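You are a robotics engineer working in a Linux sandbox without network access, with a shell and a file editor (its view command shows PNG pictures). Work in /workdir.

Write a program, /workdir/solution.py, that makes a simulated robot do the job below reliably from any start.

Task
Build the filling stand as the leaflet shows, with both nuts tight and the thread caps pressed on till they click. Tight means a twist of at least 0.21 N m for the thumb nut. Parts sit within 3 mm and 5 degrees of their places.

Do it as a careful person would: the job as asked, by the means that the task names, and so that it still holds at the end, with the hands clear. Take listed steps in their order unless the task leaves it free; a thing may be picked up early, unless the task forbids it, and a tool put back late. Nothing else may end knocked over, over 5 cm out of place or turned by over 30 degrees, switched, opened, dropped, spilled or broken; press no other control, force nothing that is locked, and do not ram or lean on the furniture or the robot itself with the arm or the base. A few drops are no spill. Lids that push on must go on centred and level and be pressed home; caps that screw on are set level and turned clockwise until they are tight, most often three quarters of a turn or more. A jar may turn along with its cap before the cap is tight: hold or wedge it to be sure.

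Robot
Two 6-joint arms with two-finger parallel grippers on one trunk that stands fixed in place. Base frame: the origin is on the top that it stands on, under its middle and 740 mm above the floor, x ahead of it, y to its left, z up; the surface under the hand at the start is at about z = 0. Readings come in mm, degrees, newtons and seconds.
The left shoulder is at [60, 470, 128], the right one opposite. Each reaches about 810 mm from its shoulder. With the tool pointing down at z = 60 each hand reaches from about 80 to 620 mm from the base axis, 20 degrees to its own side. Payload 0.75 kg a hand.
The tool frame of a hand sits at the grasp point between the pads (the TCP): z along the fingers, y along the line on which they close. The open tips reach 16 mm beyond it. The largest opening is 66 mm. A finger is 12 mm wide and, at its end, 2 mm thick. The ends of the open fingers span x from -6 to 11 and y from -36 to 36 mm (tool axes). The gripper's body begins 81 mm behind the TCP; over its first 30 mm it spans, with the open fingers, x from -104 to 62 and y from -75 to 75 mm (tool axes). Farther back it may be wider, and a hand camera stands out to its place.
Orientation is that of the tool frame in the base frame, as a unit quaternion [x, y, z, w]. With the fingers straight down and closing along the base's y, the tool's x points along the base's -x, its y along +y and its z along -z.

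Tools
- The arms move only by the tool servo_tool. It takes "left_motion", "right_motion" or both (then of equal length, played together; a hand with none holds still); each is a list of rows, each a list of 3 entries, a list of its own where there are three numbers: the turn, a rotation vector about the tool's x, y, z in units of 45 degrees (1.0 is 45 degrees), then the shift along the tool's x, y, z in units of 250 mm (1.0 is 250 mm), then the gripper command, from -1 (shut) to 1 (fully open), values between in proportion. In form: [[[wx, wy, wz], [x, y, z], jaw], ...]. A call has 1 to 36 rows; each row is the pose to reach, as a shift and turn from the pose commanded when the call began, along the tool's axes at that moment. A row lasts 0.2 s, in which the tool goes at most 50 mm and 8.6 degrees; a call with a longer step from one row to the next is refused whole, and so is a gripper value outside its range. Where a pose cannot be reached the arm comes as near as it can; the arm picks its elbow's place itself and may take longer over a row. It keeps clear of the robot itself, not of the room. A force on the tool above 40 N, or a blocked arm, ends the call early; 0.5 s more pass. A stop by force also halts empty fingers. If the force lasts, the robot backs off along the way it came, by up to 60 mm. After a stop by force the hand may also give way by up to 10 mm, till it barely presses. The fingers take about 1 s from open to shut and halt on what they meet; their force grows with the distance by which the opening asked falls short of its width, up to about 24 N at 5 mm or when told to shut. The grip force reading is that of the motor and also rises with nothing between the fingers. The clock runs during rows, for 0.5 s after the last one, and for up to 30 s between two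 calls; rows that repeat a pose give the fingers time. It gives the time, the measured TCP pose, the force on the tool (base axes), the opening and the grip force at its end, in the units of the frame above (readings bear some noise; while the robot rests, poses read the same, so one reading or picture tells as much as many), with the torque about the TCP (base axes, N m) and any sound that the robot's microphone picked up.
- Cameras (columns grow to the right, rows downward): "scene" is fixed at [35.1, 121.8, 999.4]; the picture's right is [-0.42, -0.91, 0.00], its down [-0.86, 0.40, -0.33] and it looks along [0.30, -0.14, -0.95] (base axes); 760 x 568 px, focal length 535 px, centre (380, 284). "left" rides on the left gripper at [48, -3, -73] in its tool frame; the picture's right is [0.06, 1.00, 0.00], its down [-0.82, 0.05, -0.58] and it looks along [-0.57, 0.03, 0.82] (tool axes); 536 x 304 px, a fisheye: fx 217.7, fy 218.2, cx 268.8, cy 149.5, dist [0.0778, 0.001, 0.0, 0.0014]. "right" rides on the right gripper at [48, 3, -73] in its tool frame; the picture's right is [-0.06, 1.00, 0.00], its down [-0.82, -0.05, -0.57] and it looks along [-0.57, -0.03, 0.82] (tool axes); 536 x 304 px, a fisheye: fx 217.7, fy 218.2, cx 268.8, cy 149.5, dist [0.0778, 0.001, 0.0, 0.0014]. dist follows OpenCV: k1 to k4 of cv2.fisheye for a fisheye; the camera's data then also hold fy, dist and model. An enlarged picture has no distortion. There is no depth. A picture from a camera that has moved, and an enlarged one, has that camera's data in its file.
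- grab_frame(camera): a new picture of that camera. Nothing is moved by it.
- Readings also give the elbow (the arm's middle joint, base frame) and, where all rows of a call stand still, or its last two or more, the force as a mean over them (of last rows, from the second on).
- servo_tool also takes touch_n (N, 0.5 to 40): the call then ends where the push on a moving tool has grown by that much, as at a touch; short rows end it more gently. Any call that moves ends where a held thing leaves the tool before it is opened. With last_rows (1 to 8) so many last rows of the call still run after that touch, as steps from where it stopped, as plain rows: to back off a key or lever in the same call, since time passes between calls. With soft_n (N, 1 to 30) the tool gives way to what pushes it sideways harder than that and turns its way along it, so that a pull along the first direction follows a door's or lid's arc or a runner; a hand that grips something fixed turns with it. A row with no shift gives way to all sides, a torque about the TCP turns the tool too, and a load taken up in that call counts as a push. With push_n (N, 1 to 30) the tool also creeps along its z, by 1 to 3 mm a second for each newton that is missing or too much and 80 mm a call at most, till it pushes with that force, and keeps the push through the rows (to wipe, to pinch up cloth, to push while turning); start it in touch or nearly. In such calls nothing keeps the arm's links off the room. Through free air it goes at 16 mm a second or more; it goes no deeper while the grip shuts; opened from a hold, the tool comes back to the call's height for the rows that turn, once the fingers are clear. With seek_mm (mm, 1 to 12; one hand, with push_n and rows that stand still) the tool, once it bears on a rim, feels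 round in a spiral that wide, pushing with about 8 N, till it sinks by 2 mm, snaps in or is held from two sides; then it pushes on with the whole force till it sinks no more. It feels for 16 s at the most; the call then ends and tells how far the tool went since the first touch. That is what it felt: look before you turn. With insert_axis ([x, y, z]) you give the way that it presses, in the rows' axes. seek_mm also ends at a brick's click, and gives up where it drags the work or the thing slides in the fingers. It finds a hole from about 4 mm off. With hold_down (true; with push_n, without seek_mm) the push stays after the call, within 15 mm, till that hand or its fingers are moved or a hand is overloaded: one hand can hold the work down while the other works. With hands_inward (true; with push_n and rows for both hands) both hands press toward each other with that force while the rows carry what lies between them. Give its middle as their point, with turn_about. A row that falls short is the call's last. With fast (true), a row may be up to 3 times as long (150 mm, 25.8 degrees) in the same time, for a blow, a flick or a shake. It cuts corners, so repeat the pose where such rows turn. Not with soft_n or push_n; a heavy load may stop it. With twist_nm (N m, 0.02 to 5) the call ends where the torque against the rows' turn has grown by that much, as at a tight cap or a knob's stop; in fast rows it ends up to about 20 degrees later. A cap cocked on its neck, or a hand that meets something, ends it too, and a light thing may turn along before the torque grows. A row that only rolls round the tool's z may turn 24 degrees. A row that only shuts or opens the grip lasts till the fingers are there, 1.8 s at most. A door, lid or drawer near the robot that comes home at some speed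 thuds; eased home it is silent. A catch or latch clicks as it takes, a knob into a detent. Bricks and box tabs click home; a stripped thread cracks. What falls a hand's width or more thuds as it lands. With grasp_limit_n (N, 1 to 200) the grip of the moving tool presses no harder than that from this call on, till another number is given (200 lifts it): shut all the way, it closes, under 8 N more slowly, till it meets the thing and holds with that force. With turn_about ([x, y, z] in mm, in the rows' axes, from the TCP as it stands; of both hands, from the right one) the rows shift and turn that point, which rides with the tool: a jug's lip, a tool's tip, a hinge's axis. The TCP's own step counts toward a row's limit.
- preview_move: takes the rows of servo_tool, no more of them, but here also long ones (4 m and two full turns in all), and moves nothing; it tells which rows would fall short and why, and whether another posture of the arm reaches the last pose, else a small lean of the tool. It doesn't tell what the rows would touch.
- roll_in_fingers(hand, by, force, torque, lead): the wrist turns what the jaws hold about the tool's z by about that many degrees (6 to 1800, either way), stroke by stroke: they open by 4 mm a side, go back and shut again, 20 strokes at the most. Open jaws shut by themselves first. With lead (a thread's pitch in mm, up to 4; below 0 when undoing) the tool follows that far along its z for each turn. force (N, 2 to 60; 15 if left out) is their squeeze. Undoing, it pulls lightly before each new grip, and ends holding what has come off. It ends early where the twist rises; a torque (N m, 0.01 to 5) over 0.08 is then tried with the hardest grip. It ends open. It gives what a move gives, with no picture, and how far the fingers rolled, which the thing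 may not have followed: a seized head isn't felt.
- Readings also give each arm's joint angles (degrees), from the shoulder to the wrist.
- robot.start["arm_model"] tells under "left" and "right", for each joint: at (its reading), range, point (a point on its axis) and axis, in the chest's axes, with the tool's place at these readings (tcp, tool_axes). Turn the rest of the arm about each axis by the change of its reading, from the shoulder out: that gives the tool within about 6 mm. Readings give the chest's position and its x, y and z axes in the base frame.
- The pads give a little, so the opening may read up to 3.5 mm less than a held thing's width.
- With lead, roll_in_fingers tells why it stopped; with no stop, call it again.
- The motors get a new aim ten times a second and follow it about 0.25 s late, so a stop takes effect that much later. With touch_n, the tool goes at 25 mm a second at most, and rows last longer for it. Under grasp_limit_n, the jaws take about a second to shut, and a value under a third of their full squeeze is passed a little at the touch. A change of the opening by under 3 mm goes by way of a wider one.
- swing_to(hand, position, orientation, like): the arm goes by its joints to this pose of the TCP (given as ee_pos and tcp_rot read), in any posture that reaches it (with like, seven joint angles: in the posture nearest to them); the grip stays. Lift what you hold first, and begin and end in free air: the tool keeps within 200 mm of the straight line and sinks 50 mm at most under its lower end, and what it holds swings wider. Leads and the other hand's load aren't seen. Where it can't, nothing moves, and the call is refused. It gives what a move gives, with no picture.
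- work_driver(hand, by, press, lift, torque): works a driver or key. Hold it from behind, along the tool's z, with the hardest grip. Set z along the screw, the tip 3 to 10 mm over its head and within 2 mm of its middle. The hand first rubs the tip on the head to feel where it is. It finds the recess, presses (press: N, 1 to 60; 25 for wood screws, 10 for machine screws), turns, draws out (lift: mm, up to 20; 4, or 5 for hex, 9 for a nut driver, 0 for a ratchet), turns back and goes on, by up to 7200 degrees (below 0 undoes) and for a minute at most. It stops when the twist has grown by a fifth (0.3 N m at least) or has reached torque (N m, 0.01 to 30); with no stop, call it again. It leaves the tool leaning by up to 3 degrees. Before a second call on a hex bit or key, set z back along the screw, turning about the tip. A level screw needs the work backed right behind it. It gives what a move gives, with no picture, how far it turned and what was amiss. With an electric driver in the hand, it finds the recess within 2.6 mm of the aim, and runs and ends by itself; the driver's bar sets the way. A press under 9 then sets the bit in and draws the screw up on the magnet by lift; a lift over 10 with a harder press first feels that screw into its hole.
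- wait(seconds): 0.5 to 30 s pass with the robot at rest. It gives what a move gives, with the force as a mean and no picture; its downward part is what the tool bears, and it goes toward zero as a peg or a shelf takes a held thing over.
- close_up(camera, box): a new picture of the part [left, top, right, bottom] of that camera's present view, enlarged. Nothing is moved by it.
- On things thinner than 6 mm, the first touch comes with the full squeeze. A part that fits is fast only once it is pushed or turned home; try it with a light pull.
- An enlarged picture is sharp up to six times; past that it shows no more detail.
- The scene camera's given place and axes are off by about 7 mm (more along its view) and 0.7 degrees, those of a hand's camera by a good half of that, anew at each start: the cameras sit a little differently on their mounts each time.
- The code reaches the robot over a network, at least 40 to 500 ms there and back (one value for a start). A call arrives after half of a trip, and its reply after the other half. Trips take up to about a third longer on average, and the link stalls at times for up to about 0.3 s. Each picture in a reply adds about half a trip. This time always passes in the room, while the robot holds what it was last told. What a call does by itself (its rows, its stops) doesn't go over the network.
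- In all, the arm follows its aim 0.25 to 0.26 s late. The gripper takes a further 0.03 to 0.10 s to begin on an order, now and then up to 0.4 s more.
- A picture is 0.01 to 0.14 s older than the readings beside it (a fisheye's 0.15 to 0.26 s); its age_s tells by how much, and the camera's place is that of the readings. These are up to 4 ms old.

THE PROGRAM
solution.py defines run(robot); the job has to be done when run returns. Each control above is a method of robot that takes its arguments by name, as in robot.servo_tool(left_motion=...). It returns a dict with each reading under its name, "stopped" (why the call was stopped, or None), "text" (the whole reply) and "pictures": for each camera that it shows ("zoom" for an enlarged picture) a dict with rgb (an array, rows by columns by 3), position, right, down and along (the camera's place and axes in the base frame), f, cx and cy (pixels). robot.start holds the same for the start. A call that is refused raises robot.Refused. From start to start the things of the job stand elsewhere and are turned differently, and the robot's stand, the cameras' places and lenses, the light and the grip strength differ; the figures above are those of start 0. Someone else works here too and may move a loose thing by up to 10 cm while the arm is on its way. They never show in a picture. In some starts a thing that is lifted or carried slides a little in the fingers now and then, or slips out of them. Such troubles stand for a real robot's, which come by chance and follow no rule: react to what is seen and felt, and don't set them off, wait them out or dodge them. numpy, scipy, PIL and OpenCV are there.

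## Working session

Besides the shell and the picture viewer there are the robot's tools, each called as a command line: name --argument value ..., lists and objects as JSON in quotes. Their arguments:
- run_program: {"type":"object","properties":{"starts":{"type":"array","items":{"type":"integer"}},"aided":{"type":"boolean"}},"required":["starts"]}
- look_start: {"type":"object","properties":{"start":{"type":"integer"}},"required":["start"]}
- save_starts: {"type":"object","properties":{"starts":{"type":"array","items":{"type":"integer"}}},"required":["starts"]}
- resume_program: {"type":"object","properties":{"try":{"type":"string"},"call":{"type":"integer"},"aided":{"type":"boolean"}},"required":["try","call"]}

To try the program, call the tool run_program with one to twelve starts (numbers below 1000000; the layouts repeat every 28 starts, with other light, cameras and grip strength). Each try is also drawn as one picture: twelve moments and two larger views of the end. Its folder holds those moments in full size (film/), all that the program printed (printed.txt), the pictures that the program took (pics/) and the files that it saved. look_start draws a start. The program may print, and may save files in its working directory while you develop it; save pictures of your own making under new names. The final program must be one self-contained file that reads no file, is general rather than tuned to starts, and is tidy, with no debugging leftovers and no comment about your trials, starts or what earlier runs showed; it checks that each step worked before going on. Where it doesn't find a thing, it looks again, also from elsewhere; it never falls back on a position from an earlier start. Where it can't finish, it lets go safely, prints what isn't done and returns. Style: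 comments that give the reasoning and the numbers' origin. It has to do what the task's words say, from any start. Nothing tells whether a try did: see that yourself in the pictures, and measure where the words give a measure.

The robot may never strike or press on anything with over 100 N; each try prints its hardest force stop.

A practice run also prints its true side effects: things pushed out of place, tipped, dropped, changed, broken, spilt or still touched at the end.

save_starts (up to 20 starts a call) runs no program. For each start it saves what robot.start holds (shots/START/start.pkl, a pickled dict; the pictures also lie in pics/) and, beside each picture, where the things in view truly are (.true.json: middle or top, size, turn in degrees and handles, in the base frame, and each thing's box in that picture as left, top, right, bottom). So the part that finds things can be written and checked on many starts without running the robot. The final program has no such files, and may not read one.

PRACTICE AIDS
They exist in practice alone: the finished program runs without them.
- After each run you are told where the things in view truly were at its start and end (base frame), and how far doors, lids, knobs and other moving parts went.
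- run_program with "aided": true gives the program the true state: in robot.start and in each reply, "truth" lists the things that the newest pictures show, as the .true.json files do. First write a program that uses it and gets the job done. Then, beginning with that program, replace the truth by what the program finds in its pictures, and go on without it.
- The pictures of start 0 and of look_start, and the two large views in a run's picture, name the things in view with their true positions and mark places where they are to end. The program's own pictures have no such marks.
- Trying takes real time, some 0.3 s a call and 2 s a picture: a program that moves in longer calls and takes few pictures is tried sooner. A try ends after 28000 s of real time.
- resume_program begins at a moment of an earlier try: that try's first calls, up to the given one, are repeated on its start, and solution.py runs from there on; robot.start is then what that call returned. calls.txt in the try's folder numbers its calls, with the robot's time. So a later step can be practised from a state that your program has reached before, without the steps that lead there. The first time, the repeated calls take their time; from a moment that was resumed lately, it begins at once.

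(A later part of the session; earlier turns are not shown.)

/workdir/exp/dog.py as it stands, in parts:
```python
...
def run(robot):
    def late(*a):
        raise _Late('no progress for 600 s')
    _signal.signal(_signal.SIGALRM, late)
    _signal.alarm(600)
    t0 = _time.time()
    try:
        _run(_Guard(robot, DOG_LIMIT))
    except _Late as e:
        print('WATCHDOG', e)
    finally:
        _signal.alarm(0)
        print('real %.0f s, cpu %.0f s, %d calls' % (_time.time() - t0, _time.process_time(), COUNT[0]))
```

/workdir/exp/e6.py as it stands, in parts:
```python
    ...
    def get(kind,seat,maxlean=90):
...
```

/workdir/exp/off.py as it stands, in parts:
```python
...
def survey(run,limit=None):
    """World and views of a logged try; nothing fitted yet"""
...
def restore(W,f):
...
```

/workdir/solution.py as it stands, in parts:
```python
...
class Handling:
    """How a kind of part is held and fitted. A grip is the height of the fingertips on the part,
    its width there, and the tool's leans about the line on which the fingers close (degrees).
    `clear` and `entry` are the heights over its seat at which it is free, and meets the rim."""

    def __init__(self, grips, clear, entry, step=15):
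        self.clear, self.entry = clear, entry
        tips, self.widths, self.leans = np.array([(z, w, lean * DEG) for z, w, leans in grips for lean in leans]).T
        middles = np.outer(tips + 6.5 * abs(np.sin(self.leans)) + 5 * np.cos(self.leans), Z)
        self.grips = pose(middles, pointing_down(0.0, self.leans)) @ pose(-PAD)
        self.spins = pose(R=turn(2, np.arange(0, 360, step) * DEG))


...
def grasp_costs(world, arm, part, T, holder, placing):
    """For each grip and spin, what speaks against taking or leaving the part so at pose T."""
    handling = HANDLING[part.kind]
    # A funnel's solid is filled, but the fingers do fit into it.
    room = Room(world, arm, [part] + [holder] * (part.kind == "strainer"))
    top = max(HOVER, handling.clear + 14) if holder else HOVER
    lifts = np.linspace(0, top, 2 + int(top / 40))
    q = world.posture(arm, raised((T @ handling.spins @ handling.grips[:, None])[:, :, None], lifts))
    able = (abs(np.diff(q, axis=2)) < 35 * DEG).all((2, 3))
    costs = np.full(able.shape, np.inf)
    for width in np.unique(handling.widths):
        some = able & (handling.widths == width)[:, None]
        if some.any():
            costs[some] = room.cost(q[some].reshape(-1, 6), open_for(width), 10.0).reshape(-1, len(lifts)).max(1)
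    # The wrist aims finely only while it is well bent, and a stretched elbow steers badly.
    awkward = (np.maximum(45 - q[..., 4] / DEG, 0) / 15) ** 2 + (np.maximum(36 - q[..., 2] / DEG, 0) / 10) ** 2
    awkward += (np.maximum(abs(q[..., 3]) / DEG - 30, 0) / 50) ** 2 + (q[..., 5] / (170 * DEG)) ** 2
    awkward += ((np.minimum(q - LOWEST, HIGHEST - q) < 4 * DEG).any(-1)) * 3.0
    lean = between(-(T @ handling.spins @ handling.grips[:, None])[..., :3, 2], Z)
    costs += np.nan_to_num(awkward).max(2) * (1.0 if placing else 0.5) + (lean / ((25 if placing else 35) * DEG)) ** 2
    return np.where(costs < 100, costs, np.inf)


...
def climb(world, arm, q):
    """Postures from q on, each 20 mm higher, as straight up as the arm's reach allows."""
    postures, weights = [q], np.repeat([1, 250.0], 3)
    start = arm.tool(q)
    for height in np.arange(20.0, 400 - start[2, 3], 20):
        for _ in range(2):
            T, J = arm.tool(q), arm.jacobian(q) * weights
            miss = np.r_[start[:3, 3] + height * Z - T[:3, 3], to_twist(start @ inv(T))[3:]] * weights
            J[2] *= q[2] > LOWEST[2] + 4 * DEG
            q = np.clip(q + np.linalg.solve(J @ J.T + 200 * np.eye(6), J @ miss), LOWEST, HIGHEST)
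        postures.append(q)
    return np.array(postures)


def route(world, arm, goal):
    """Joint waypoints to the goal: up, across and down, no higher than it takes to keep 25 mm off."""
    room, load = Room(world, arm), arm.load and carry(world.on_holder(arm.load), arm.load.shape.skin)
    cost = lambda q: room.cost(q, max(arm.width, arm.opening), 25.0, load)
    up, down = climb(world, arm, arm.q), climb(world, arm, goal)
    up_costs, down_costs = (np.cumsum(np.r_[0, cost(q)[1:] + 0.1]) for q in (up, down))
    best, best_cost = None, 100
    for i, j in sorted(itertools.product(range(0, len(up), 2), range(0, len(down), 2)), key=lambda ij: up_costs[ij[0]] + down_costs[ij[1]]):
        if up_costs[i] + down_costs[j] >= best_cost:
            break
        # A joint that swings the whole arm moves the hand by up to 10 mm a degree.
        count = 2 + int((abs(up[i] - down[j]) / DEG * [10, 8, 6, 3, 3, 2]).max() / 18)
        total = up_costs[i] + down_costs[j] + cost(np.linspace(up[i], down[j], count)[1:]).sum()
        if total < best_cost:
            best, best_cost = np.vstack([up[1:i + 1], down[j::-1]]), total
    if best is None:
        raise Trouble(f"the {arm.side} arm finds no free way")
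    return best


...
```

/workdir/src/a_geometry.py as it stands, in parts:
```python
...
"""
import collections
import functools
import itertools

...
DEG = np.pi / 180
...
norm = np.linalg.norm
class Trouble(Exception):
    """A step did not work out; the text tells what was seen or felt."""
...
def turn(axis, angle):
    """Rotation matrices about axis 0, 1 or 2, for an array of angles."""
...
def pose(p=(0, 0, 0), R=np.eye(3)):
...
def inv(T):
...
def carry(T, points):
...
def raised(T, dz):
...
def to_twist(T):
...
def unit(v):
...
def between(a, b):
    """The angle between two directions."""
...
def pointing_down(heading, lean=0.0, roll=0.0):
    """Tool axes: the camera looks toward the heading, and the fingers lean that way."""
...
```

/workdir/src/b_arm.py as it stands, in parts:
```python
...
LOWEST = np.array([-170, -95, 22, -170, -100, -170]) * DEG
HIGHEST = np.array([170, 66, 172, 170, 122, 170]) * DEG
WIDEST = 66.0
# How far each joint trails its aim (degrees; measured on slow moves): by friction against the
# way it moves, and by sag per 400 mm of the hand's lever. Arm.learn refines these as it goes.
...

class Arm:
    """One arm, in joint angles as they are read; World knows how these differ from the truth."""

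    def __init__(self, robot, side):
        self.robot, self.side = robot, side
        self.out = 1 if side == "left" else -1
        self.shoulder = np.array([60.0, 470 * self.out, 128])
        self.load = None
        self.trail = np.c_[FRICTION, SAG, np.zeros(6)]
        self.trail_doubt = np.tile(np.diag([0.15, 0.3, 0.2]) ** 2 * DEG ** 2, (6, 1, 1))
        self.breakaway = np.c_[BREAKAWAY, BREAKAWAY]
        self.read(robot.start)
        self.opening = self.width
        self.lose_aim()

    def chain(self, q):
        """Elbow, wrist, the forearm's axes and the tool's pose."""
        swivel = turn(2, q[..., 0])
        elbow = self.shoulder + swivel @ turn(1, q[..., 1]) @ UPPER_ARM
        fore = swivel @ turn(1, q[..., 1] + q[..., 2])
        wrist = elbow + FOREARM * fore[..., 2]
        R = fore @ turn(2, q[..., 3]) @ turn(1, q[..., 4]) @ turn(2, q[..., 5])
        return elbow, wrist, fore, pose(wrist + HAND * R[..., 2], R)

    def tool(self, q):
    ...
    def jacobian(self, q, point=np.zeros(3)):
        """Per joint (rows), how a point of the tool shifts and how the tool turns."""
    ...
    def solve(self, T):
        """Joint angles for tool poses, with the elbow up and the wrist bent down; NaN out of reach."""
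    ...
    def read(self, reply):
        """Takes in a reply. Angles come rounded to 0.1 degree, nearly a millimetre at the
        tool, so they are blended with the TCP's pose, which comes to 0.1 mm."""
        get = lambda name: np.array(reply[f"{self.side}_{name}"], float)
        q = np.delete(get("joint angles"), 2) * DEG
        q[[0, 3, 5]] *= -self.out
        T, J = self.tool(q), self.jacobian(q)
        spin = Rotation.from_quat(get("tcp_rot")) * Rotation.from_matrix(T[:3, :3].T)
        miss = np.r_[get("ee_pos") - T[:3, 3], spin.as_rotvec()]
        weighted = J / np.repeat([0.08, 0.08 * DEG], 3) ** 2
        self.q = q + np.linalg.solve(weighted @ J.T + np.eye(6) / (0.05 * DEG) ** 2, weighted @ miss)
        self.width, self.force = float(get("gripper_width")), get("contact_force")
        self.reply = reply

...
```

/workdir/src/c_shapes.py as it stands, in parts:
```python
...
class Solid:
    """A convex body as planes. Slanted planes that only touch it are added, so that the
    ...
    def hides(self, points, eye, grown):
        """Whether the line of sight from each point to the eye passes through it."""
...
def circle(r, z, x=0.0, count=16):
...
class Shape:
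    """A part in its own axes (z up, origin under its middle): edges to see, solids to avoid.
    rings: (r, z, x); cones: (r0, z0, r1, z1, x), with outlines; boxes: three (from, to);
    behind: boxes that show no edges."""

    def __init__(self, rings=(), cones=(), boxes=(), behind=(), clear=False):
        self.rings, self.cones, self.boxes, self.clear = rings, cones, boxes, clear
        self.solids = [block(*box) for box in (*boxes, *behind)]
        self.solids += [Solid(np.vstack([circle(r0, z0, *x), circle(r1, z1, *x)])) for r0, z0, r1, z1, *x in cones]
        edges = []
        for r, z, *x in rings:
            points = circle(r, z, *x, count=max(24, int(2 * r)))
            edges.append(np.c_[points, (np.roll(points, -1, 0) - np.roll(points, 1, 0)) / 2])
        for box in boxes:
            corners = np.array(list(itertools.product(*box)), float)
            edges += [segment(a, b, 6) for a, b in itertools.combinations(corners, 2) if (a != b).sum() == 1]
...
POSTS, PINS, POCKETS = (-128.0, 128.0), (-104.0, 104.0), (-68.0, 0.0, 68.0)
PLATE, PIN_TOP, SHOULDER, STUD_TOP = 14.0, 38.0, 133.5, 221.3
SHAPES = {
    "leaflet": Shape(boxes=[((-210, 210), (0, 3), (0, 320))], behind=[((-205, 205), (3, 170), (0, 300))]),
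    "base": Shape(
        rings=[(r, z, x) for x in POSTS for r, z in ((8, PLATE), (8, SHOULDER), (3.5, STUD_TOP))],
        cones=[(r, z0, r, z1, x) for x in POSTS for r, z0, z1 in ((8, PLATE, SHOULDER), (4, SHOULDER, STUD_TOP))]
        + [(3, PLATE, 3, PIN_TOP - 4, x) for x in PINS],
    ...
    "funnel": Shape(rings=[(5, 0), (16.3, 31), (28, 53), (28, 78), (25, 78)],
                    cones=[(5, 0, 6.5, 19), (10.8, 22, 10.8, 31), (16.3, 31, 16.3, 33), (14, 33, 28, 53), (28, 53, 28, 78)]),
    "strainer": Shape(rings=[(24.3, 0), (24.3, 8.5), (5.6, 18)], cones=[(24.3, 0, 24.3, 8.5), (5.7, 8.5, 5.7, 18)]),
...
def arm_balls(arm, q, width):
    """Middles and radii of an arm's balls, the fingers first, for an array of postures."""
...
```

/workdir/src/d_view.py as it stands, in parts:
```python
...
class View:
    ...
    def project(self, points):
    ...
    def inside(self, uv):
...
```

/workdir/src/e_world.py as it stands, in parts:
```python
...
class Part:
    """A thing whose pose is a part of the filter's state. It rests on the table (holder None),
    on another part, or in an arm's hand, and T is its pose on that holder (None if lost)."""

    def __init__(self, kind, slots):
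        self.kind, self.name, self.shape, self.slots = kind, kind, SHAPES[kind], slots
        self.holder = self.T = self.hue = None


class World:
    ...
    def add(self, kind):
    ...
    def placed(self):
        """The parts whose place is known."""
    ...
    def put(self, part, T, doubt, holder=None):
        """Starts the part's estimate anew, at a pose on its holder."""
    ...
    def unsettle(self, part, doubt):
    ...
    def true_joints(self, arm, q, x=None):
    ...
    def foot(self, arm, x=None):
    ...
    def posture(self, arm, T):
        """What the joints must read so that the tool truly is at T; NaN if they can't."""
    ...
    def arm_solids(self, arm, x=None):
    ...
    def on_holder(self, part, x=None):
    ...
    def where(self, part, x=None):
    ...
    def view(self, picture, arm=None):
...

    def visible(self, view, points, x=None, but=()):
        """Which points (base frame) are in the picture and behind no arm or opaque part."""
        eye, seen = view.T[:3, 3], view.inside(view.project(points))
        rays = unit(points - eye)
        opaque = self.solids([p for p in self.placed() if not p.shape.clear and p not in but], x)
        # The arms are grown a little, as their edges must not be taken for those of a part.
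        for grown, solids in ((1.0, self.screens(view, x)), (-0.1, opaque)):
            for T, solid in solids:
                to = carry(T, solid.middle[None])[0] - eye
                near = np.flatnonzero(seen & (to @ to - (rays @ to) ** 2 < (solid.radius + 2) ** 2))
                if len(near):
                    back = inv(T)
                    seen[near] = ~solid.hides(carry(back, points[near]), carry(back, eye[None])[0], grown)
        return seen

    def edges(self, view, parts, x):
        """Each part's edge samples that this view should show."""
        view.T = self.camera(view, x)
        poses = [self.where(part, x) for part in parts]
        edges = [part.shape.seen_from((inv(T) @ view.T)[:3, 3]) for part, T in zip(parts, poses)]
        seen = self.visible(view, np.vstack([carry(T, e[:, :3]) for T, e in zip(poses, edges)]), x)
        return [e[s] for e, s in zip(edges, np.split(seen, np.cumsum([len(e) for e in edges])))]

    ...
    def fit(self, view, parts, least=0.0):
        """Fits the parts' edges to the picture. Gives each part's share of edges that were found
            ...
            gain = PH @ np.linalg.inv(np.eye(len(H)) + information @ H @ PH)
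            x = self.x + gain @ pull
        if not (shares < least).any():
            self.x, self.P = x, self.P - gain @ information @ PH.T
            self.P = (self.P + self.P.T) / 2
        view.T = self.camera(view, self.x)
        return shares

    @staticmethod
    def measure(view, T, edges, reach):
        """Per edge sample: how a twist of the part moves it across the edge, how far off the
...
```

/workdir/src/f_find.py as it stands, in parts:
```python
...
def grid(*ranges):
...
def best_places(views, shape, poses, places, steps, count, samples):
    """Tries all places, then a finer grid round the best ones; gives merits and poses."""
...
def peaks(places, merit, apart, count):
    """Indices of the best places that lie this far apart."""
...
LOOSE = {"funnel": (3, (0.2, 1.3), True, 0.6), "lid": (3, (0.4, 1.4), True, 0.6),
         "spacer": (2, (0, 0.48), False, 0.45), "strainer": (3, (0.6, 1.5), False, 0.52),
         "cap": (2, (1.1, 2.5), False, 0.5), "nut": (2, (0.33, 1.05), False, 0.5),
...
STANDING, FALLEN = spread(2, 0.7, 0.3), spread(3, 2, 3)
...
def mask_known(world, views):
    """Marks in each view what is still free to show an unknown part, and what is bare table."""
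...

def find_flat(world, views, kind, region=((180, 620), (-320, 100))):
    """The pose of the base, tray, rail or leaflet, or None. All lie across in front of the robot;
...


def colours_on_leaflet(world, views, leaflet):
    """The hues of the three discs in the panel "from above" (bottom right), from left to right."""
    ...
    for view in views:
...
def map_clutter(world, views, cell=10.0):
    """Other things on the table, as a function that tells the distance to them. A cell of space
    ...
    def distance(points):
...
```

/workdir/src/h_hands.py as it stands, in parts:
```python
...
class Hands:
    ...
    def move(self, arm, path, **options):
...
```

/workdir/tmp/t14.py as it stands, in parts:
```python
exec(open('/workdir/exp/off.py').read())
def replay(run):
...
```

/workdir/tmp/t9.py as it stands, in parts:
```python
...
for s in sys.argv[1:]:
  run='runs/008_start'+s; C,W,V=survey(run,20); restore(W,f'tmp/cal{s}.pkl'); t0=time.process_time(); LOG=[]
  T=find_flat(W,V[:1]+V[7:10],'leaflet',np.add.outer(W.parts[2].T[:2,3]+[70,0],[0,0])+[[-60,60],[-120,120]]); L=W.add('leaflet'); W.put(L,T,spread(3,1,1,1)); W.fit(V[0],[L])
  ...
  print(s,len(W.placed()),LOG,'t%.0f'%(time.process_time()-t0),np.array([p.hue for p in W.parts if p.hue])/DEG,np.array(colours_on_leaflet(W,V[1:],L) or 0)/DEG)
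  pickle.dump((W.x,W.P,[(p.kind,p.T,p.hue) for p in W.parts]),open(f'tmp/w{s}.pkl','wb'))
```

```bash
cd /workdir; python3 - <<'E'
s=open('src/b_arm.py').read()
a=s.index('# How far each joint trails'); b=s.index('class Arm:')
s=s[:a]+'''# How far each joint trails its aim (degrees, measured): by friction against the way it moves, by
# more friction per 400 mm of the hand's lever, and by sag per such lever. Arm.learn refines them.
TRAIL = np.array([[0.17, 0, 0], [0.25, 0.75, 1.15], [0.35, 0.2, 0.45], [0.2, 0, 1.3], [0.24, 0, 1.3], [0.22, 0, 0]]) * DEG
# A joint at rest sticks. A pulse of one row moves it by 2/3 of what it has beyond so many times its friction.
BREAKAWAY, PULSE_GAIN = np.array([1.8, 1.45, 1.5, 1.65, 1.75, 1.6]), 0.67


'''+s[b:]
a=s.index('        self.load = None'); b=s.index('    def chain')
s=s[:a]+'''        self.load = None
        self.trail, self.trail_doubt = TRAIL.copy(), np.tile(np.diag([0.05, 0.07, 0.1]) ** 2 * DEG ** 2, (6, 1, 1))
        self.breakaway = np.c_[BREAKAWAY, BREAKAWAY]
        self.read(robot.start)
        self.opening, self.aim = self.width, None

'''+s[b:]
a=s.index('        self.width, self.force')
s=s[:a]+'''        self.width = float(get("gripper_width"))
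        self.twist = get("wrist_torque") @ T[:3, 2]         # N m, clockwise about the fingers
        self.heard = reply.get("heard")

    def resting_aim(self, q):
        """The aim under which the joints stay at q with no urge to either side."""
        return q + self.trail[:, 2] * self.lever(q)

    def friction(self, q):
        return self.trail[:, 0] + self.trail[:, 1] * abs(self.lever(q))

    def regain_aim(self):
        """Rows count from the last aim, which no reading tells and which a stop or a push
        changes. A swing to where the tool already is makes it known again."""
        self.aim = self.resting_aim(self.q)
        T, like = self.tool(self.aim), self.aim / DEG
        like[[0, 3, 5]] *= -self.out
        with contextlib.suppress(self.robot.Refused):
            self.read(self.robot.swing_to(hand=self.side, position=T[:3, 3].tolist(), like=np.insert(like, 2, 0).tolist(),
                                          orientation=Rotation.from_matrix(T[:3, :3]).as_quat().tolist()))

    def send(self, aims, **options):
        """Plays a list of joint aims, one a row; returns why it was stopped, or None."""
        for first in range(0, len(aims), 36):
            part = np.array(aims[first:first + 36])
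            steps = to_twist(inv(self.tool(self.aim)) @ self.tool(part))
            jaw = float(np.clip(2 * self.opening / WIDEST - 1, -1, 1))
            rows = [[(s[3:] / (45 * DEG)).tolist(), (s[:3] / 250).tolist(), jaw] for s in steps]
            try:
                reply = self.robot.servo_tool(**{self.side + "_motion": rows}, **options)
            except self.robot.Refused as refusal:
                self.regain_aim()
                return f"refused: {refusal}"
            self.aim = part[-1]
            self.read(reply)
            if reply["stopped"] or "push_n" in options:
                self.regain_aim()
                self.heard = reply.get("heard") or self.heard
                return reply["stopped"]
        return None

    def follow(self, path, step=36.0, **options):
        """Moves through joint waypoints at so many mm a row (a degree counts as 6 mm, which
        keeps a row under its 8.6 degrees). Each joint's aim leads by what the joint will trail."""
        path = np.vstack([self.q, path])
        fine = np.vstack([np.linspace(a, b, 12, endpoint=False) for a, b in zip(path, path[1:])] + [path[-1]])
        T = self.tool(fine)
        moves = to_twist(inv(T[:-1]) @ T[1:])
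        lengths = np.maximum(norm(moves[:, :3], axis=1), 6 / DEG * np.maximum(
            norm(moves[:, 3:], axis=1), abs(np.diff(fine, axis=0)).max(1)))
        way = np.r_[0, np.cumsum(lengths + 1e-9)]
        pace = np.ones(int(np.ceil(way[-1] / step)) + 2)
        pace[[0, -1]] = 0.35                     # easing in and out spares the grip a jerk
        marks = np.cumsum(pace) / pace.sum() * way[-1]
        q = np.stack([np.interp(marks, way, joint) for joint in fine.T], -1)
        heading = np.clip(np.gradient(np.vstack([self.q, q]), axis=0)[1:] * len(q) / (0.3 * DEG), -1, 1)
        aims = self.resting_aim(q) + self.friction(q) * heading
        stopped = self.send([*aims, aims[-1], self.resting_aim(q[-1])], **options)
        if not stopped and not options:
            self.learn(aims[-1], heading[-1], abs(path[-1] - path[-2]) > 1.5 * DEG)
        return stopped

    def nudge(self, change, free=True):
        """Small joint steps, by a pulse. What it takes to break loose differs with the joint,
        the way and the load, so in free air that is corrected by how far the joint went."""
        before, way = self.q, np.sign(change) * (abs(change) > 0.03 * DEG)
        index, friction = (np.arange(6), np.int_(way > 0)), self.friction(before)
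        pulse = self.resting_aim(before) + way * self.breakaway[index] * friction + change / PULSE_GAIN
        stopped = self.send(np.where(way, [pulse, self.resting_aim(before + change)], self.aim))
        if free:
            short = way * (before + change - self.q) / friction + 0.2 * abs(way) * (way * (self.q - before) < 0.04 * DEG)
            self.breakaway[index] = np.clip(self.breakaway[index] + 0.6 * short, 0.6 * BREAKAWAY, 1.6 * BREAKAWAY)
        return stopped

    def grip(self, opening, **options):
        self.opening = opening
        return self.send([self.aim], **options)

    def learn(self, aim, heading, moved):
        """Recursive least squares on how far each joint that moved has stayed behind."""
        for j, (way, lever) in enumerate(zip(heading, self.lever(self.q))):
            terms, P = np.array([way, way * abs(lever), lever]), self.trail_doubt[j]
            surprise = aim[j] - self.q[j] - terms @ self.trail[j]
            if moved[j] and abs(surprise) < 1.0 * DEG:
                gain = P @ terms / (terms @ P @ terms + (0.25 * DEG) ** 2)
                self.trail[j] += gain * surprise
                P -= np.outer(gain, terms @ P)
'''
open('src/b_arm.py','w').write(s)
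s=open('src/a_geometry.py').read()
s=s.replace("import collections\n","import collections\nimport contextlib\n")
open('src/a_geometry.py','w').write(s)

s=open('src/c_shapes.py').read()
s=s.replace('''    behind: boxes that show no edges."""

    def __init__(self, rings=(), cones=(), boxes=(), behind=(), clear=False):
        self.rings, self.cones, self.boxes, self.clear = rings, cones, boxes, clear
''','''    behind: boxes that show no edges; mouth: the radius of an opening in its top."""

    def __init__(self, rings=(), cones=(), boxes=(), behind=(), clear=False, mouth=0):
        self.cones, self.boxes, self.clear, self.mouth = cones, boxes, clear, mouth
''')
s=s.replace("(28, 53, 28, 78)]),","(28, 53, 28, 78)],\n                    mouth=24.5),")
open('src/c_shapes.py','w').write(s)

s=open('src/e_world.py').read()
s=s.replace('''        self.holder = self.T = self.hue = None
''','''        self.holder = self.T = self.hue = None
        self.sure, self.seated, self.fast = True, False, False
''')
s=s.replace('''    on another part, or in an arm's hand, and T is its pose on that holder (None if lost)."""''','''    on another part, or in an arm's hand, and T is its pose on that holder (None if lost).
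    sure: it was there when last looked for; seated: it is in a seat; fast: tight or clicked."""''')
s=s.replace("self.kind, self.name, self.shape, self.slots = kind, kind, SHAPES[kind], slots","self.kind, self.shape, self.slots = kind, SHAPES[kind], slots")
a=s.index('    def visible('); b=s.index('    def edges(')
s=s[:a]+'''    def visible(self, view, points, x=None, but=()):
        """Which points (base frame) are in the picture and behind no arm or opaque part."""
        eye, seen = view.T[:3, 3], view.inside(view.project(points))
        rays = unit(points - eye)
        # The arms are grown a little, as their edges must not be taken for those of a part.
        screens = [(T, solid, 1.0, None) for T, solid in self.screens(view, x)]
        screens += [(T, solid, -0.1, p.shape) for p in self.placed() if not p.shape.clear and p not in but for T, solid in self.solids([p], x)]
        for T, solid, grown, shape in screens:
            to = carry(T, solid.middle[None])[0] - eye
            near = np.flatnonzero(seen & (to @ to - (rays @ to) ** 2 < (solid.radius + 2) ** 2))
            if len(near):
                own, own_eye = carry(inv(T), points[near]), carry(inv(T), eye[None])[0]
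                seen[near] = ~solid.hides(own, own_eye, grown)
                if shape and shape.mouth:
                    at_top = own + (own_eye - own) * (shape.height - own[:, 2:]) / (own_eye[2] - own[:, 2:])
                    seen[near] |= (np.maximum(norm(at_top[:, :2], axis=1), norm(own[:, :2], axis=1)) < shape.mouth) & (own[:, 2] > shape.widest[1])
        return seen

'''+s[b:]
a=s.index('    @staticmethod\n    def measure')
s=s[:a]+'''    def refit(self, view, parts, suspects, least):
        """Like fit, but a suspect (part: doubt) that shows poorly is tried again with that doubt
        added, and taken to have shifted if it then shows clearly better."""
        x, P = self.x.copy(), self.P.copy()
        shares = self.fit(view, parts, least)
        for part, doubt in suspects.items():
            i, kept = parts.index(part), (self.x, self.P)
            if shares[i] < 0.8:
                self.x, self.P = x.copy(), P.copy()
                self.unsettle(part, doubt)
                wider, others = self.P.copy(), self.fit(view, parts, least)
                if others[i] > max(shares[i] + 0.12, 0.4):
                    shares, P = others, wider
                else:
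                    self.x, self.P = kept
        return shares

'''+s[a:]
open('src/e_world.py','w').write(s)

s=open('src/f_find.py').read()
a=s.index('def find_flat'); b=s.index('def colours_on_leaflet')
s=s[:a]+'''def find_flat(world, views, kind, region, askew):
    """The pose of the base, tray, rail or leaflet, or None. All lie across in front of the robot,
    within `askew` degrees; the rail rests on blocks or on the table, and the leaflet leans back."""
    places = grid((*region[0], 6), (*region[1], 10), ((-90 - askew) * DEG, (-89 + askew) * DEG, 3 * DEG))
    mask_known(world, views)
    for height, lean in {"rail": [(14, 0), (0, 0)], "leaflet": [(0, 29.5 * DEG)]}.get(kind, [(0, 0)]):
        poses = lambda g: pose(np.c_[g[:, :2], np.full(len(g), height)], turn(2, g[:, 2]) @ turn(0, -lean))
        found = best_places(views, SHAPES[kind], poses, places, (6.0, 10.0, 3 * DEG), 8, 80)
        if found and found[0][0] > 0.25:
            return found[0][1]
    return None


'''+s[b:]
open('src/f_find.py','w').write(s)
E
cat > src/g_plan.py <<'E'


# ------------------------------------------------------------------------------------ planning

PAD = np.array([3.0, 0, 11])        # the middle of a fingertip's pad, in tool axes
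HOVER = 45.0                        # above a grasp: the fingers clear the part, the camera sees it
HIT = 1000.0                        # the cost of a posture that touches something
# The mast in the middle and the arms' feet.
FIXTURES = [Solid(np.vstack([circle(r, 0), circle(r, z)]) + y * Y)
            for y, r, z in ((0, 24, 700), (0, 55, 70), (470, 110, 30), (-470, 110, 30), (470, 70, 170), (-470, 70, 170))]


class Handling:
    """How a kind of part is held and fitted. A grip is the height of the fingertips on the part,
    its width there, and the tool's leans about the line on which the fingers close (degrees).
    `clear` and `entry` are the heights over its seat at which it is free, and meets the rim."""

    def __init__(self, grips, clear, entry, step=15, squeeze=200):
        self.clear, self.entry, self.squeeze = clear, entry, squeeze
        tips, self.widths, leans = np.array([(z, w, lean * DEG) for z, w, leans in grips for lean in leans]).T
        middles = np.outer(tips + 6.5 * abs(np.sin(leans)) + 5 * np.cos(leans), Z)
        self.grips = pose(middles, pointing_down(0.0, leans)) @ pose(-PAD)
        self.spins = pose(R=turn(2, np.arange(0, 360, step) * DEG))


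# Thin walls crack at about 30 N, so bottles and funnels get half of that.
HANDLING = {
    "tray": Handling([(5, 59, range(-20, 21, 5))], 24, 22, step=180),
    "rail": Handling([(-3, 40, range(-20, 21, 5))], 38, 38, step=180),
    "bottle": Handling([(139, 26, range(-20, 51, 10)), (92, 49, range(60, 101, 10))], 18, 18, squeeze=15),
    "spacer": Handling([(32, 18, range(-30, 61, 10))], 88, 88),
    "nut": Handling([(6, 28, range(-30, 41, 10))], 22, 22),
    "cap": Handling([(3, 16, range(-30, 41, 10))], 10, 10),
    "funnel": Handling([(60, 56, range(-20, 91, 10))], 31, 10, squeeze=15),
    "strainer": Handling([(8, 11.4, range(-20, 31, 10))], 20, 20),
    "lid": Handling([(13, 14.4, range(-20, 51, 10))], 6.5, 6.5),
}
Seat = collections.namedtuple("Seat", "holder T takers")
Plan = collections.namedtuple("Plan", "cost urgency part arm grip pick_spin seat place_spin")


class Room:
    """What an arm has to keep away from; `alone` if the other arm will be parked by then."""

    def __init__(self, world, arm, but=(), alone=True):
        self.world, self.arm = world, arm
        solids = world.solids([p for p in world.placed() if p not in but and p.holder is not arm])
        solids += [(pose(), solid) for solid in FIXTURES]
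        solids += [solid for other in world.arms if other is not arm and not alone for solid in world.arm_solids(other)]
        self.solids = [(inv(T), solid, carry(T, solid.points).min(0), carry(T, solid.points).max(0)) for T, solid in solids]

    def cost(self, q, width, wanted, load=None):
        """Per posture, a cost that grows as gaps fall under the wanted one. `load` are the
        points of a held part, in tool axes."""
        world, arm = self.world, self.arm
        points, radii = arm_balls(arm, world.true_joints(arm, q), width)
        points = carry(world.foot(arm), points)
        if load is not None:
            points, radii = np.hstack([points, carry(world.tool(arm, q), load)]), np.r_[radii, np.zeros(len(load))]
        flat, sizes = points.reshape(-1, 3), np.tile(radii, len(q))
        gaps, columns, reach = flat[:, 2] - sizes, flat.T.copy(), sizes + wanted
        for back, solid, low, high in self.solids:
            near = np.flatnonzero((columns[1] > low[1] - reach) & (columns[1] < high[1] + reach) & (columns[2] < high[2] + reach))
            near = near[(columns[0, near] > low[0] - reach[near]) & (columns[0, near] < high[0] + reach[near])]
            if len(near):
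                gaps[near] = np.minimum(gaps[near], solid.distance(carry(back, flat[near])) - sizes[near])
        lack, clutter = ((1 - g.reshape(len(q), -1) / wanted).clip(0, 1.5) ** 2 for g in (gaps, world.clutter(flat) - sizes))
        return 3 * lack.max(1) + 0.3 * lack.sum(1) + 0.15 * clutter.sum(1) + HIT * (gaps.reshape(len(q), -1).min(1) < 0)


def open_for(width):
    return min(width + 14, WIDEST)


def awkwardness(q):
    """The wrist aims finely only while it is well bent, and a stretched elbow steers badly."""
    cost = (np.maximum(45 - q[..., 4] / DEG, 0) / 15) ** 2 + (np.maximum(36 - q[..., 2] / DEG, 0) / 10) ** 2
    cost += (np.maximum(abs(q[..., 3]) / DEG - 30, 0) / 50) ** 2 + (q[..., 5] / (170 * DEG)) ** 2
    return np.nan_to_num(cost + 3.0 * (np.minimum(q - LOWEST, HIGHEST - q) < 4 * DEG).any(-1))


def climb(arm, q):
    """Postures from q on, each 20 mm higher, as straight up as the arm's reach allows."""
    postures, weights = [q], np.repeat([1, 250.0], 3)
    start = arm.tool(q)
    for height in np.arange(20.0, max(400 - start[2, 3], 70), 20):
        for _ in range(2):
            T, J = arm.tool(q), arm.jacobian(q) * weights
            miss = np.r_[start[:3, 3] + height * Z - T[:3, 3], to_twist(start @ inv(T))[3:]] * weights
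            J[2] *= q[2] > LOWEST[2] + 4 * DEG
            q = np.clip(q + np.linalg.solve(J @ J.T + 200 * np.eye(6), J @ miss), LOWEST, HIGHEST)
        postures.append(q)
    return np.array(postures)


class Grasps:
    """For each grip and spin, what speaks against an arm taking or leaving a part so at pose T.
    Lean and posture count double where the part has to be fitted."""

    def __init__(self, world, arm, part, T, holder, fitting):
        self.handling = handling = HANDLING[part.kind]
        # A funnel's solid is filled, but the fingers do fit into it.
        self.room = Room(world, arm, [part] + [holder] * (part.kind == "strainer"))
        top = max(HOVER, handling.clear + 14) if holder else HOVER
        tools, lifts = T @ handling.spins @ handling.grips[:, None], np.linspace(0, top, 2 + int(top / 40))
        self.q = q = world.posture(arm, raised(tools[:, :, None], lifts))
        able = (abs(np.diff(q, axis=2)) < 35 * DEG).all((2, 3))
        costs = np.full(able.shape, np.inf)
        for width in np.unique(handling.widths):
            some = able & (handling.widths == width)[:, None]
            if some.any():
                costs[some] = self.room.cost(q[some].reshape(-1, 6), open_for(width), 10.0).reshape(-1, len(lifts)).max(1)
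        costs += (awkwardness(q).max(2) + (between(-tools[..., :3, 2], Z) / (25 * DEG)) ** 2) * (1.0 if fitting else 0.5)
        costs += (tools[..., 2, 1] / 0.2) ** 2             # the fingers should close on the level
        self.costs, self.climbed = np.where(costs < HIT, costs, np.inf), set()

    def try_way_out(self, grip, spin):
        """Adds the cost of the way up from there, which takes too long to work out for all.
        Tells whether that was new."""
        if (grip, spin) in self.climbed:
            return False
        self.climbed.add((grip, spin))
        cost = self.room.cost(climb(self.room.arm, self.q[grip, spin, -1]), open_for(self.handling.widths[grip]), 15.0).max()
        self.costs[grip, spin] += cost if cost < HIT else np.inf
        return True


def seat_pose(world, seat):
    return world.where(seat.holder) @ seat.T if seat.holder else seat.T


def takings(world, part):
    return [Grasps(world, arm, part, world.where(part), part.holder, False) for arm in world.arms]


def leavings(world, part, seat):
    return [Grasps(world, arm, part, seat_pose(world, seat), seat.holder, seat.holder is not None) for arm in world.arms]


def join(part, picks, seat, places):
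    """The best plan from the grasps at both ends. The grip is kept, while a part may spin freely.
    Hard seats are urgent, as room gets short; a part that is hard to take may get easier."""
    while True:
        totals = np.array([pick.costs.min(1) + place.costs.min(1) for pick, place in zip(picks, places)])
        side, grip = np.unravel_index(totals.argmin(), totals.shape)
        pick, place = picks[side], places[side]
        spins, cost = (pick.costs[grip].argmin(), place.costs[grip].argmin()), totals.min()
        if np.isinf(cost) or not (pick.try_way_out(grip, spins[0]) | place.try_way_out(grip, spins[1])):
            urgency = 2 * place.costs[grip].min() - cost if cost < RELAY else HIT
            return Plan(cost, urgency, part, pick.room.arm, grip, spins[0], seat, spins[1])


RELAY = 10.0            # from this cost on, a stop on the way is looked for


def free_spots(world, part, near, count):
    """Seats on bare table with room for the hand, those that are nearest to all given points first."""
    spots = grid((100, 481, 20), (-440, 301, 20), (20, 21, 1))
    solids = world.solids([p for p in world.placed() if p is not part]) + [(pose(), solid) for solid in FIXTURES]
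    room = np.min([solid.distance(carry(inv(T), spots)) for T, solid in solids] + [world.clutter(spots)], 0) - part.shape.widest[2]
    merit = (room > 25) * (2000 - norm(spots[:, None] - near, axis=2).max(1) + 2 * np.minimum(room, 70))
    return [Seat(None, pose(spots[i] * [1, 1, 0]), [part]) for i in peaks(spots, merit, 55, count)]


def relay(world, direct, others):
    """The direct plan, or the first leg by way of a stop where the other arm or another grip
    takes over. A funnel stands badly on its spout, so it rather stops in another one's hole."""
    part, plans = direct.part, [direct]
    picks, places = takings(world, part), leavings(world, part, direct.seat)
    spots = free_spots(world, part, np.array([arm.shoulder for arm in world.arms]), 8)
    for stop in spots + others * (part.kind == "funnel"):
        there = leavings(world, part, stop)
        first, second = join(part, picks, stop, there), join(part, there, direct.seat, places)
        toll = 20 if part.kind == "funnel" and stop.holder is None else 3
        plans.append(first._replace(cost=first.cost + second.cost + toll))
    return min(plans, key=lambda plan: plan.cost)


def occupant(world, seat):
    there = [p for p in world.placed() if p.kind == seat.takers[0].kind and p.holder is seat.holder]
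    return next((p for p in there if norm((p.T - seat.T)[:2, 3]) < 10), None)


def choose(world, seats):
    """Shares out the parts that are left among the open seats, and plans the most urgent move."""
    parts = [p for p in world.placed() if any(p in seat.takers for seat in seats) and not (p.seated and len(seats[0].takers) > 1)]
    picks = {part: takings(world, part) for part in parts}
    plans = {(part, i): join(part, picks[part], seat, leavings(world, part, seat))
             for part in parts for i, seat in enumerate(seats) if part in seat.takers}
    shares = [[plans[pair] for pair in zip(order, itertools.count()) if pair in plans] for order in itertools.permutations(parts)]
    share = min(shares, key=lambda share: sum(min(plan.cost, 3 * RELAY) - HIT for plan in share))
    for plan in sorted(share, key=lambda plan: -plan.urgency):
        if occupant(world, plan.seat) in (None, plan.part):
            if plan.cost > RELAY:
                plan = relay(world, plan, [s for s in seats if s is not plan.seat and not occupant(world, s)])
            if np.isfinite(plan.cost):
                return plan
    raise Trouble(f"no hand finds a way to bring a {parts[0].kind} to its place")


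def plan_strokes(world, nut):
    """The arm and its tool's poses on a nut, 10 degrees apart, for a long clockwise stroke.
    Where the nut is too far for a plumb tool, the tool leans and swings round the stud."""
    spins, options = pose(R=turn(2, -np.arange(0, 720, 10) * DEG)), []
    for arm, lean in itertools.product(world.arms, np.arange(0, 25, 3) * DEG):
        grips = spins @ pose((11.5 + 6.5 * np.sin(lean)) * Z, pointing_down(0.0, lean)) @ pose(-PAD * Z)
        q = world.posture(arm, raised((world.where(nut) @ grips)[:, None], np.array([0.0, 12])))
        able = np.isfinite(q).all((1, 2)) & (q[:, 1, 2] > LOWEST[2] + 6 * DEG)
        if able.any():
            able[able] = Room(world, arm, [nut]).cost(q[able, 0], open_for(28), 4.0) < 1
        runs, count = ndimage.label(able[1:] & able[:-1] & (abs(np.diff(q[:, 0], axis=0)) < 25 * DEG).all(1))
        for run in range(1, count + 1):
            some = np.flatnonzero(runs == run)[1:31]
            if len(some) > 5:
                options.append((lean / (4 * DEG) + 30 / len(some) + 0.3 * awkwardness(q[some]).mean(), arm, grips[some]))
    if not options:
        raise Trouble("no hand has room to turn the nut")
    return min(options, key=lambda option: option[0])[1:]


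def route(world, arm, goal):
    """Joint waypoints to the goal: up, across and down, no higher than it takes to keep 25 mm off."""
    room, load = Room(world, arm, alone=False), arm.load and carry(world.on_holder(arm.load), arm.load.shape.skin)
    cost = lambda q: room.cost(q, max(arm.width, arm.opening), 25.0, load)
    up, down = climb(arm, arm.q), climb(arm, goal)
    up_costs, down_costs = (np.cumsum(np.r_[0, cost(q)[1:] + 0.1]) for q in (up, down))
    best, best_cost = None, HIT
    for i, j in sorted(itertools.product(range(0, len(up), 2), range(0, len(down), 2)), key=lambda ij: up_costs[ij[0]] + down_costs[ij[1]]):
        if up_costs[i] + down_costs[j] >= best_cost:
            break
        # A joint that swings the whole arm moves the hand by up to 10 mm a degree.
        count = 2 + int((abs(up[i] - down[j]) / DEG * [10, 8, 6, 3, 3, 2]).max() / 18)
        total = up_costs[i] + down_costs[j] + cost(np.linspace(up[i], down[j], count)[1:]).sum()
        if total < best_cost:
            best, best_cost = np.vstack([up[1:i + 1], down[j::-1]]), total
    if best is None:
        raise Trouble(f"the {arm.side} arm finds no free way")
    return best
E
cat > tmp/t13.py <<'E'
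exec(open('/workdir/exp/off.py').read())
for s in sys.argv[1:]:
  C,W,V=survey('runs/008_start'+s,20); restore(W,f'tmp/w{s}.pkl'); W.clutter=map_clutter(W,V)
  for a in W.arms: a.q=W.posture(a,pose([230,530*a.out,330],pointing_down(10*DEG*a.out)))
  of=lambda k:[p for p in W.parts if p.kind==k]; base,tray,rail=W.parts[:3]
  byhue=lambda k:[sorted(of(k),key=lambda p:p.hue)[i] for i in(1,2,0)]
  steps=[[Seat(base,pose(PLATE*Z),[tray])],[Seat(tray,pose([x,0,4]),of('bottle')) for x in POCKETS],[Seat(base,pose([x,0,SHOULDER]),of('spacer')) for x in POSTS],[Seat(base,pose((SHOULDER+50)*Z),[rail])]]
  steps+=[[Seat(base,pose([x,0,z]),of(k)) for x in POSTS] for k,z in(('nut',199),('cap',211.5))]
  steps+=[[Seat(rail,pose([x,0,-23]),[b]) for b,x in zip(byhue('funnel'),POCKETS)],[Seat(f,pose(58*Z),of('strainer')) for f in of('funnel')],[Seat(f,pose(71.5*Z),[b]) for b,f in zip(byhue('lid'),byhue('funnel'))]]
  o=[]; t0=time.process_time()
  for seats in steps:
   for n in range(8):
    op=[x for x in seats if occupant(W,x) not in x.takers]
    if not op: break
    try: plan=choose(W,op)
    except Trouble as e: o.append('FAIL '+op[0].takers[0].kind); break
    part,seat=plan.part,plan.seat; h=HANDLING[part.kind]; a=plan.arm; q0=a.q; g=h.grips[plan.grip]
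    tag='%s%s %s%.0f/%.0f'%(part.kind[:3],'' if seat.holder and part in seat.takers else '*',a.side[0],plan.cost,between(-g[:3,2],Z)/DEG)
    try:
        a.opening=a.width=open_for(h.widths[plan.grip])
        a.q=route(W,a,W.posture(a,raised(W.where(part)@h.spins[plan.pick_spin]@g,HOVER)))[-1]
        W.put(part,inv(g),STANDING,a); a.load=part; a.opening=0; a.width=h.widths[plan.grip]
        r=route(W,a,W.posture(a,raised(seat_pose(W,seat)@h.spins[plan.place_spin]@g,h.clear+14)))
    except Trouble as e: tag+=' NOWAY'
    if plan.cost>4.5 or 'NO' in tag: o.append(tag)
    a.q=q0; a.load=None
    W.put(part,seat.T,STANDING,seat.holder); part.seated=seat.holder is not None
    if part.kind=='nut':
        arm,gr=plan_strokes(W,part); o.append('[%s %d/%.0f]'%(arm.side[0],len(gr)*10,between(-gr[0][:3,2],Z)/DEG)); part.T=pose(seat.T[:3,3]-7.5*Z)
  print(s,', '.join(o),'cpu %.0f'%(time.process_time()-t0),flush=True)
E
export OMP_NUM_THREADS=1 OPENBLAS_NUM_THREADS=1; (python3 tmp/t13.py 0 1 2 3 4 6 > tmp/p1.txt 2>&1 &  python3 tmp/t13.py 7 8 11 12 15 18 > tmp/p2.txt 2>&1; wait); cat tmp/p1.txt tmp/p2.txt
```

```text
0 bot r0/0 NOWAY, rai r15/5, [l 300/0], [r 300/0], lid l5/40 cpu 15
1 rai r12/5, [r 300/0], [r 300/0], fun l9/60, fun r7/40 cpu 13
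2 rai r9/10, [l 300/0], [r 300/0], lid l5/40 cpu 17
3 rai r8/5, [l 120/6], [r 300/0], lid r9/50 cpu 15
4 rai r6/10, [l 130/6], [r 300/0] cpu 14
6 rai r15/5, [r 300/0], [r 300/0], fun l16/70, lid l7/50 cpu 20
7 rai r11/10, [r 90/6], [r 300/0] cpu 15
8 rai r8/5, [l 110/6], [r 300/0], fun l17/70, str r7/20 cpu 14
11 rai r11/10, [l 300/0], [r 300/0], lid l5/40, lid r9/50 cpu 14
12 rai r6/5, [l 100/6], [r 300/0], fun l9/60 cpu 18
15 bot* r14/90, rai r17/5, [l 300/0], [r 300/0], fun l17/80, fun r6/50, lid l7/50 cpu 18
18 rai r9/0, [l 110/9], [r 300/0], fun l10/60, lid r5/40 cpu 14
```

```bash
cd /workdir; export OMP_NUM_THREADS=1 OPENBLAS_NUM_THREADS=1; sed -i 's/if plan.cost>4.5 or/if plan.cost>float(os.environ.get("C",4.5)) or/' tmp/t13.py; C=-1 python3 tmp/t13.py 7 0; cat > tmp/t18.py <<'E'
exec(open('/workdir/exp/off.py').read())
s='0'; C,W,V=survey('runs/008_start'+s,20); restore(W,f'tmp/w{s}.pkl'); cl=map_clutter(W,V)
rail=W.parts[2]
for c in (W.clutter,cl):
  W.clutter=c
  G=takings(W,rail)[0]; print(G.costs.T)
  g,sp=np.unravel_index(G.costs.argmin(),G.costs.shape); print(G.room.cost(climb(G.room.arm,G.q[g,sp,-1]),54,15.))
E
python3 tmp/t18.py
```

```text
7 tra r2/10, bot r0/0, bot r0/0, bot r0/0, spa r1/20, spa r0/0, rai r11/10, nut r1/10, [r 90/6], nut r1/0, [r 300/0], cap l3/20, cap r3/10, fun l2/30, fun r0/0, fun r0/0, str r0/10, str r0/10, str r0/0, lid* l4/0, lid r4/40, lid l4/40, lid r1/0 cpu 13
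0 tra r2/10, bot r0/0, bot r0/0 NOWAY, bot r0/0, spa l0/10, spa r0/0, rai r15/5, nut r2/20, [l 300/0], nut r1/0, [r 300/0], cap l2/10, cap r3/10, fun l4/40, fun r2/30, fun l2/30, str r0/0, str r0/0, str r0/10, lid* l4/0, lid l5/40, lid l3/30, lid r1/0 cpu 11
[[1.89 1.45 1.18 1.07 1.15  inf  inf  inf  inf]
 [ inf  inf  inf  inf 1.22 0.84 0.85 1.   1.3 ]]
[0. 0. 0. 0. 0. 0. 0. 0. 0. 0. 0. 0. 0. 0. 0. 0. 0.]
[[9.33 8.82 8.51 8.39 8.47  inf  inf  inf  inf]
 [ inf  inf  inf  inf 8.58 8.19 8.21 8.36 8.66]]
[6.35 5.02 4.15 3.06 2.02 0.5  0.   0.   0.   0.   0.   0.   0.   0.   0.   0.   0.  ]
```

```bash
cd /workdir; export OMP_NUM_THREADS=1 OPENBLAS_NUM_THREADS=1; sed -i 's/            if plan.cost > RELAY:/            if plan.cost > RELAY and not plan.part.shape.boxes:/' src/g_plan.py; sed "s/except Trouble as e: tag+=' NOWAY'/except Trouble as e:\n        print(a.load,W.where(part)[:3,3],seat_pose(W,seat)[:3,3],a.q\/DEG); R=Room(W,a,alone=False); ld=a.load and carry(W.on_holder(part),part.shape.skin); goal=W.posture(a,raised(seat_pose(W,seat)@h.spins[plan.place_spin]@g,h.clear+14)); print(goal\/DEG); [print(R.cost(climb(a,q),a.width,25.,ld)) for q in (a.q,goal)]; sys.exit()/" tmp/t13.py > tmp/t13b.py; python3 tmp/t13b.py 0
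```

```text
<__main__.Part object at 0x7f51336f2210> [ 298.34 -460.49   44.86] [ 306.86 -180.58   17.99] [  3.43 -24.59 119.36   0.36  82.87   1.34]
[51.03  3.52 89.95  0.86 84.29  0.91]
[0. 0. 0. 0. 0. 0. 0. 0. 0. 0.]
[1.21 0.19 0.17 0.18 0.16 0.   0.   0.   0.   0.  ]
```

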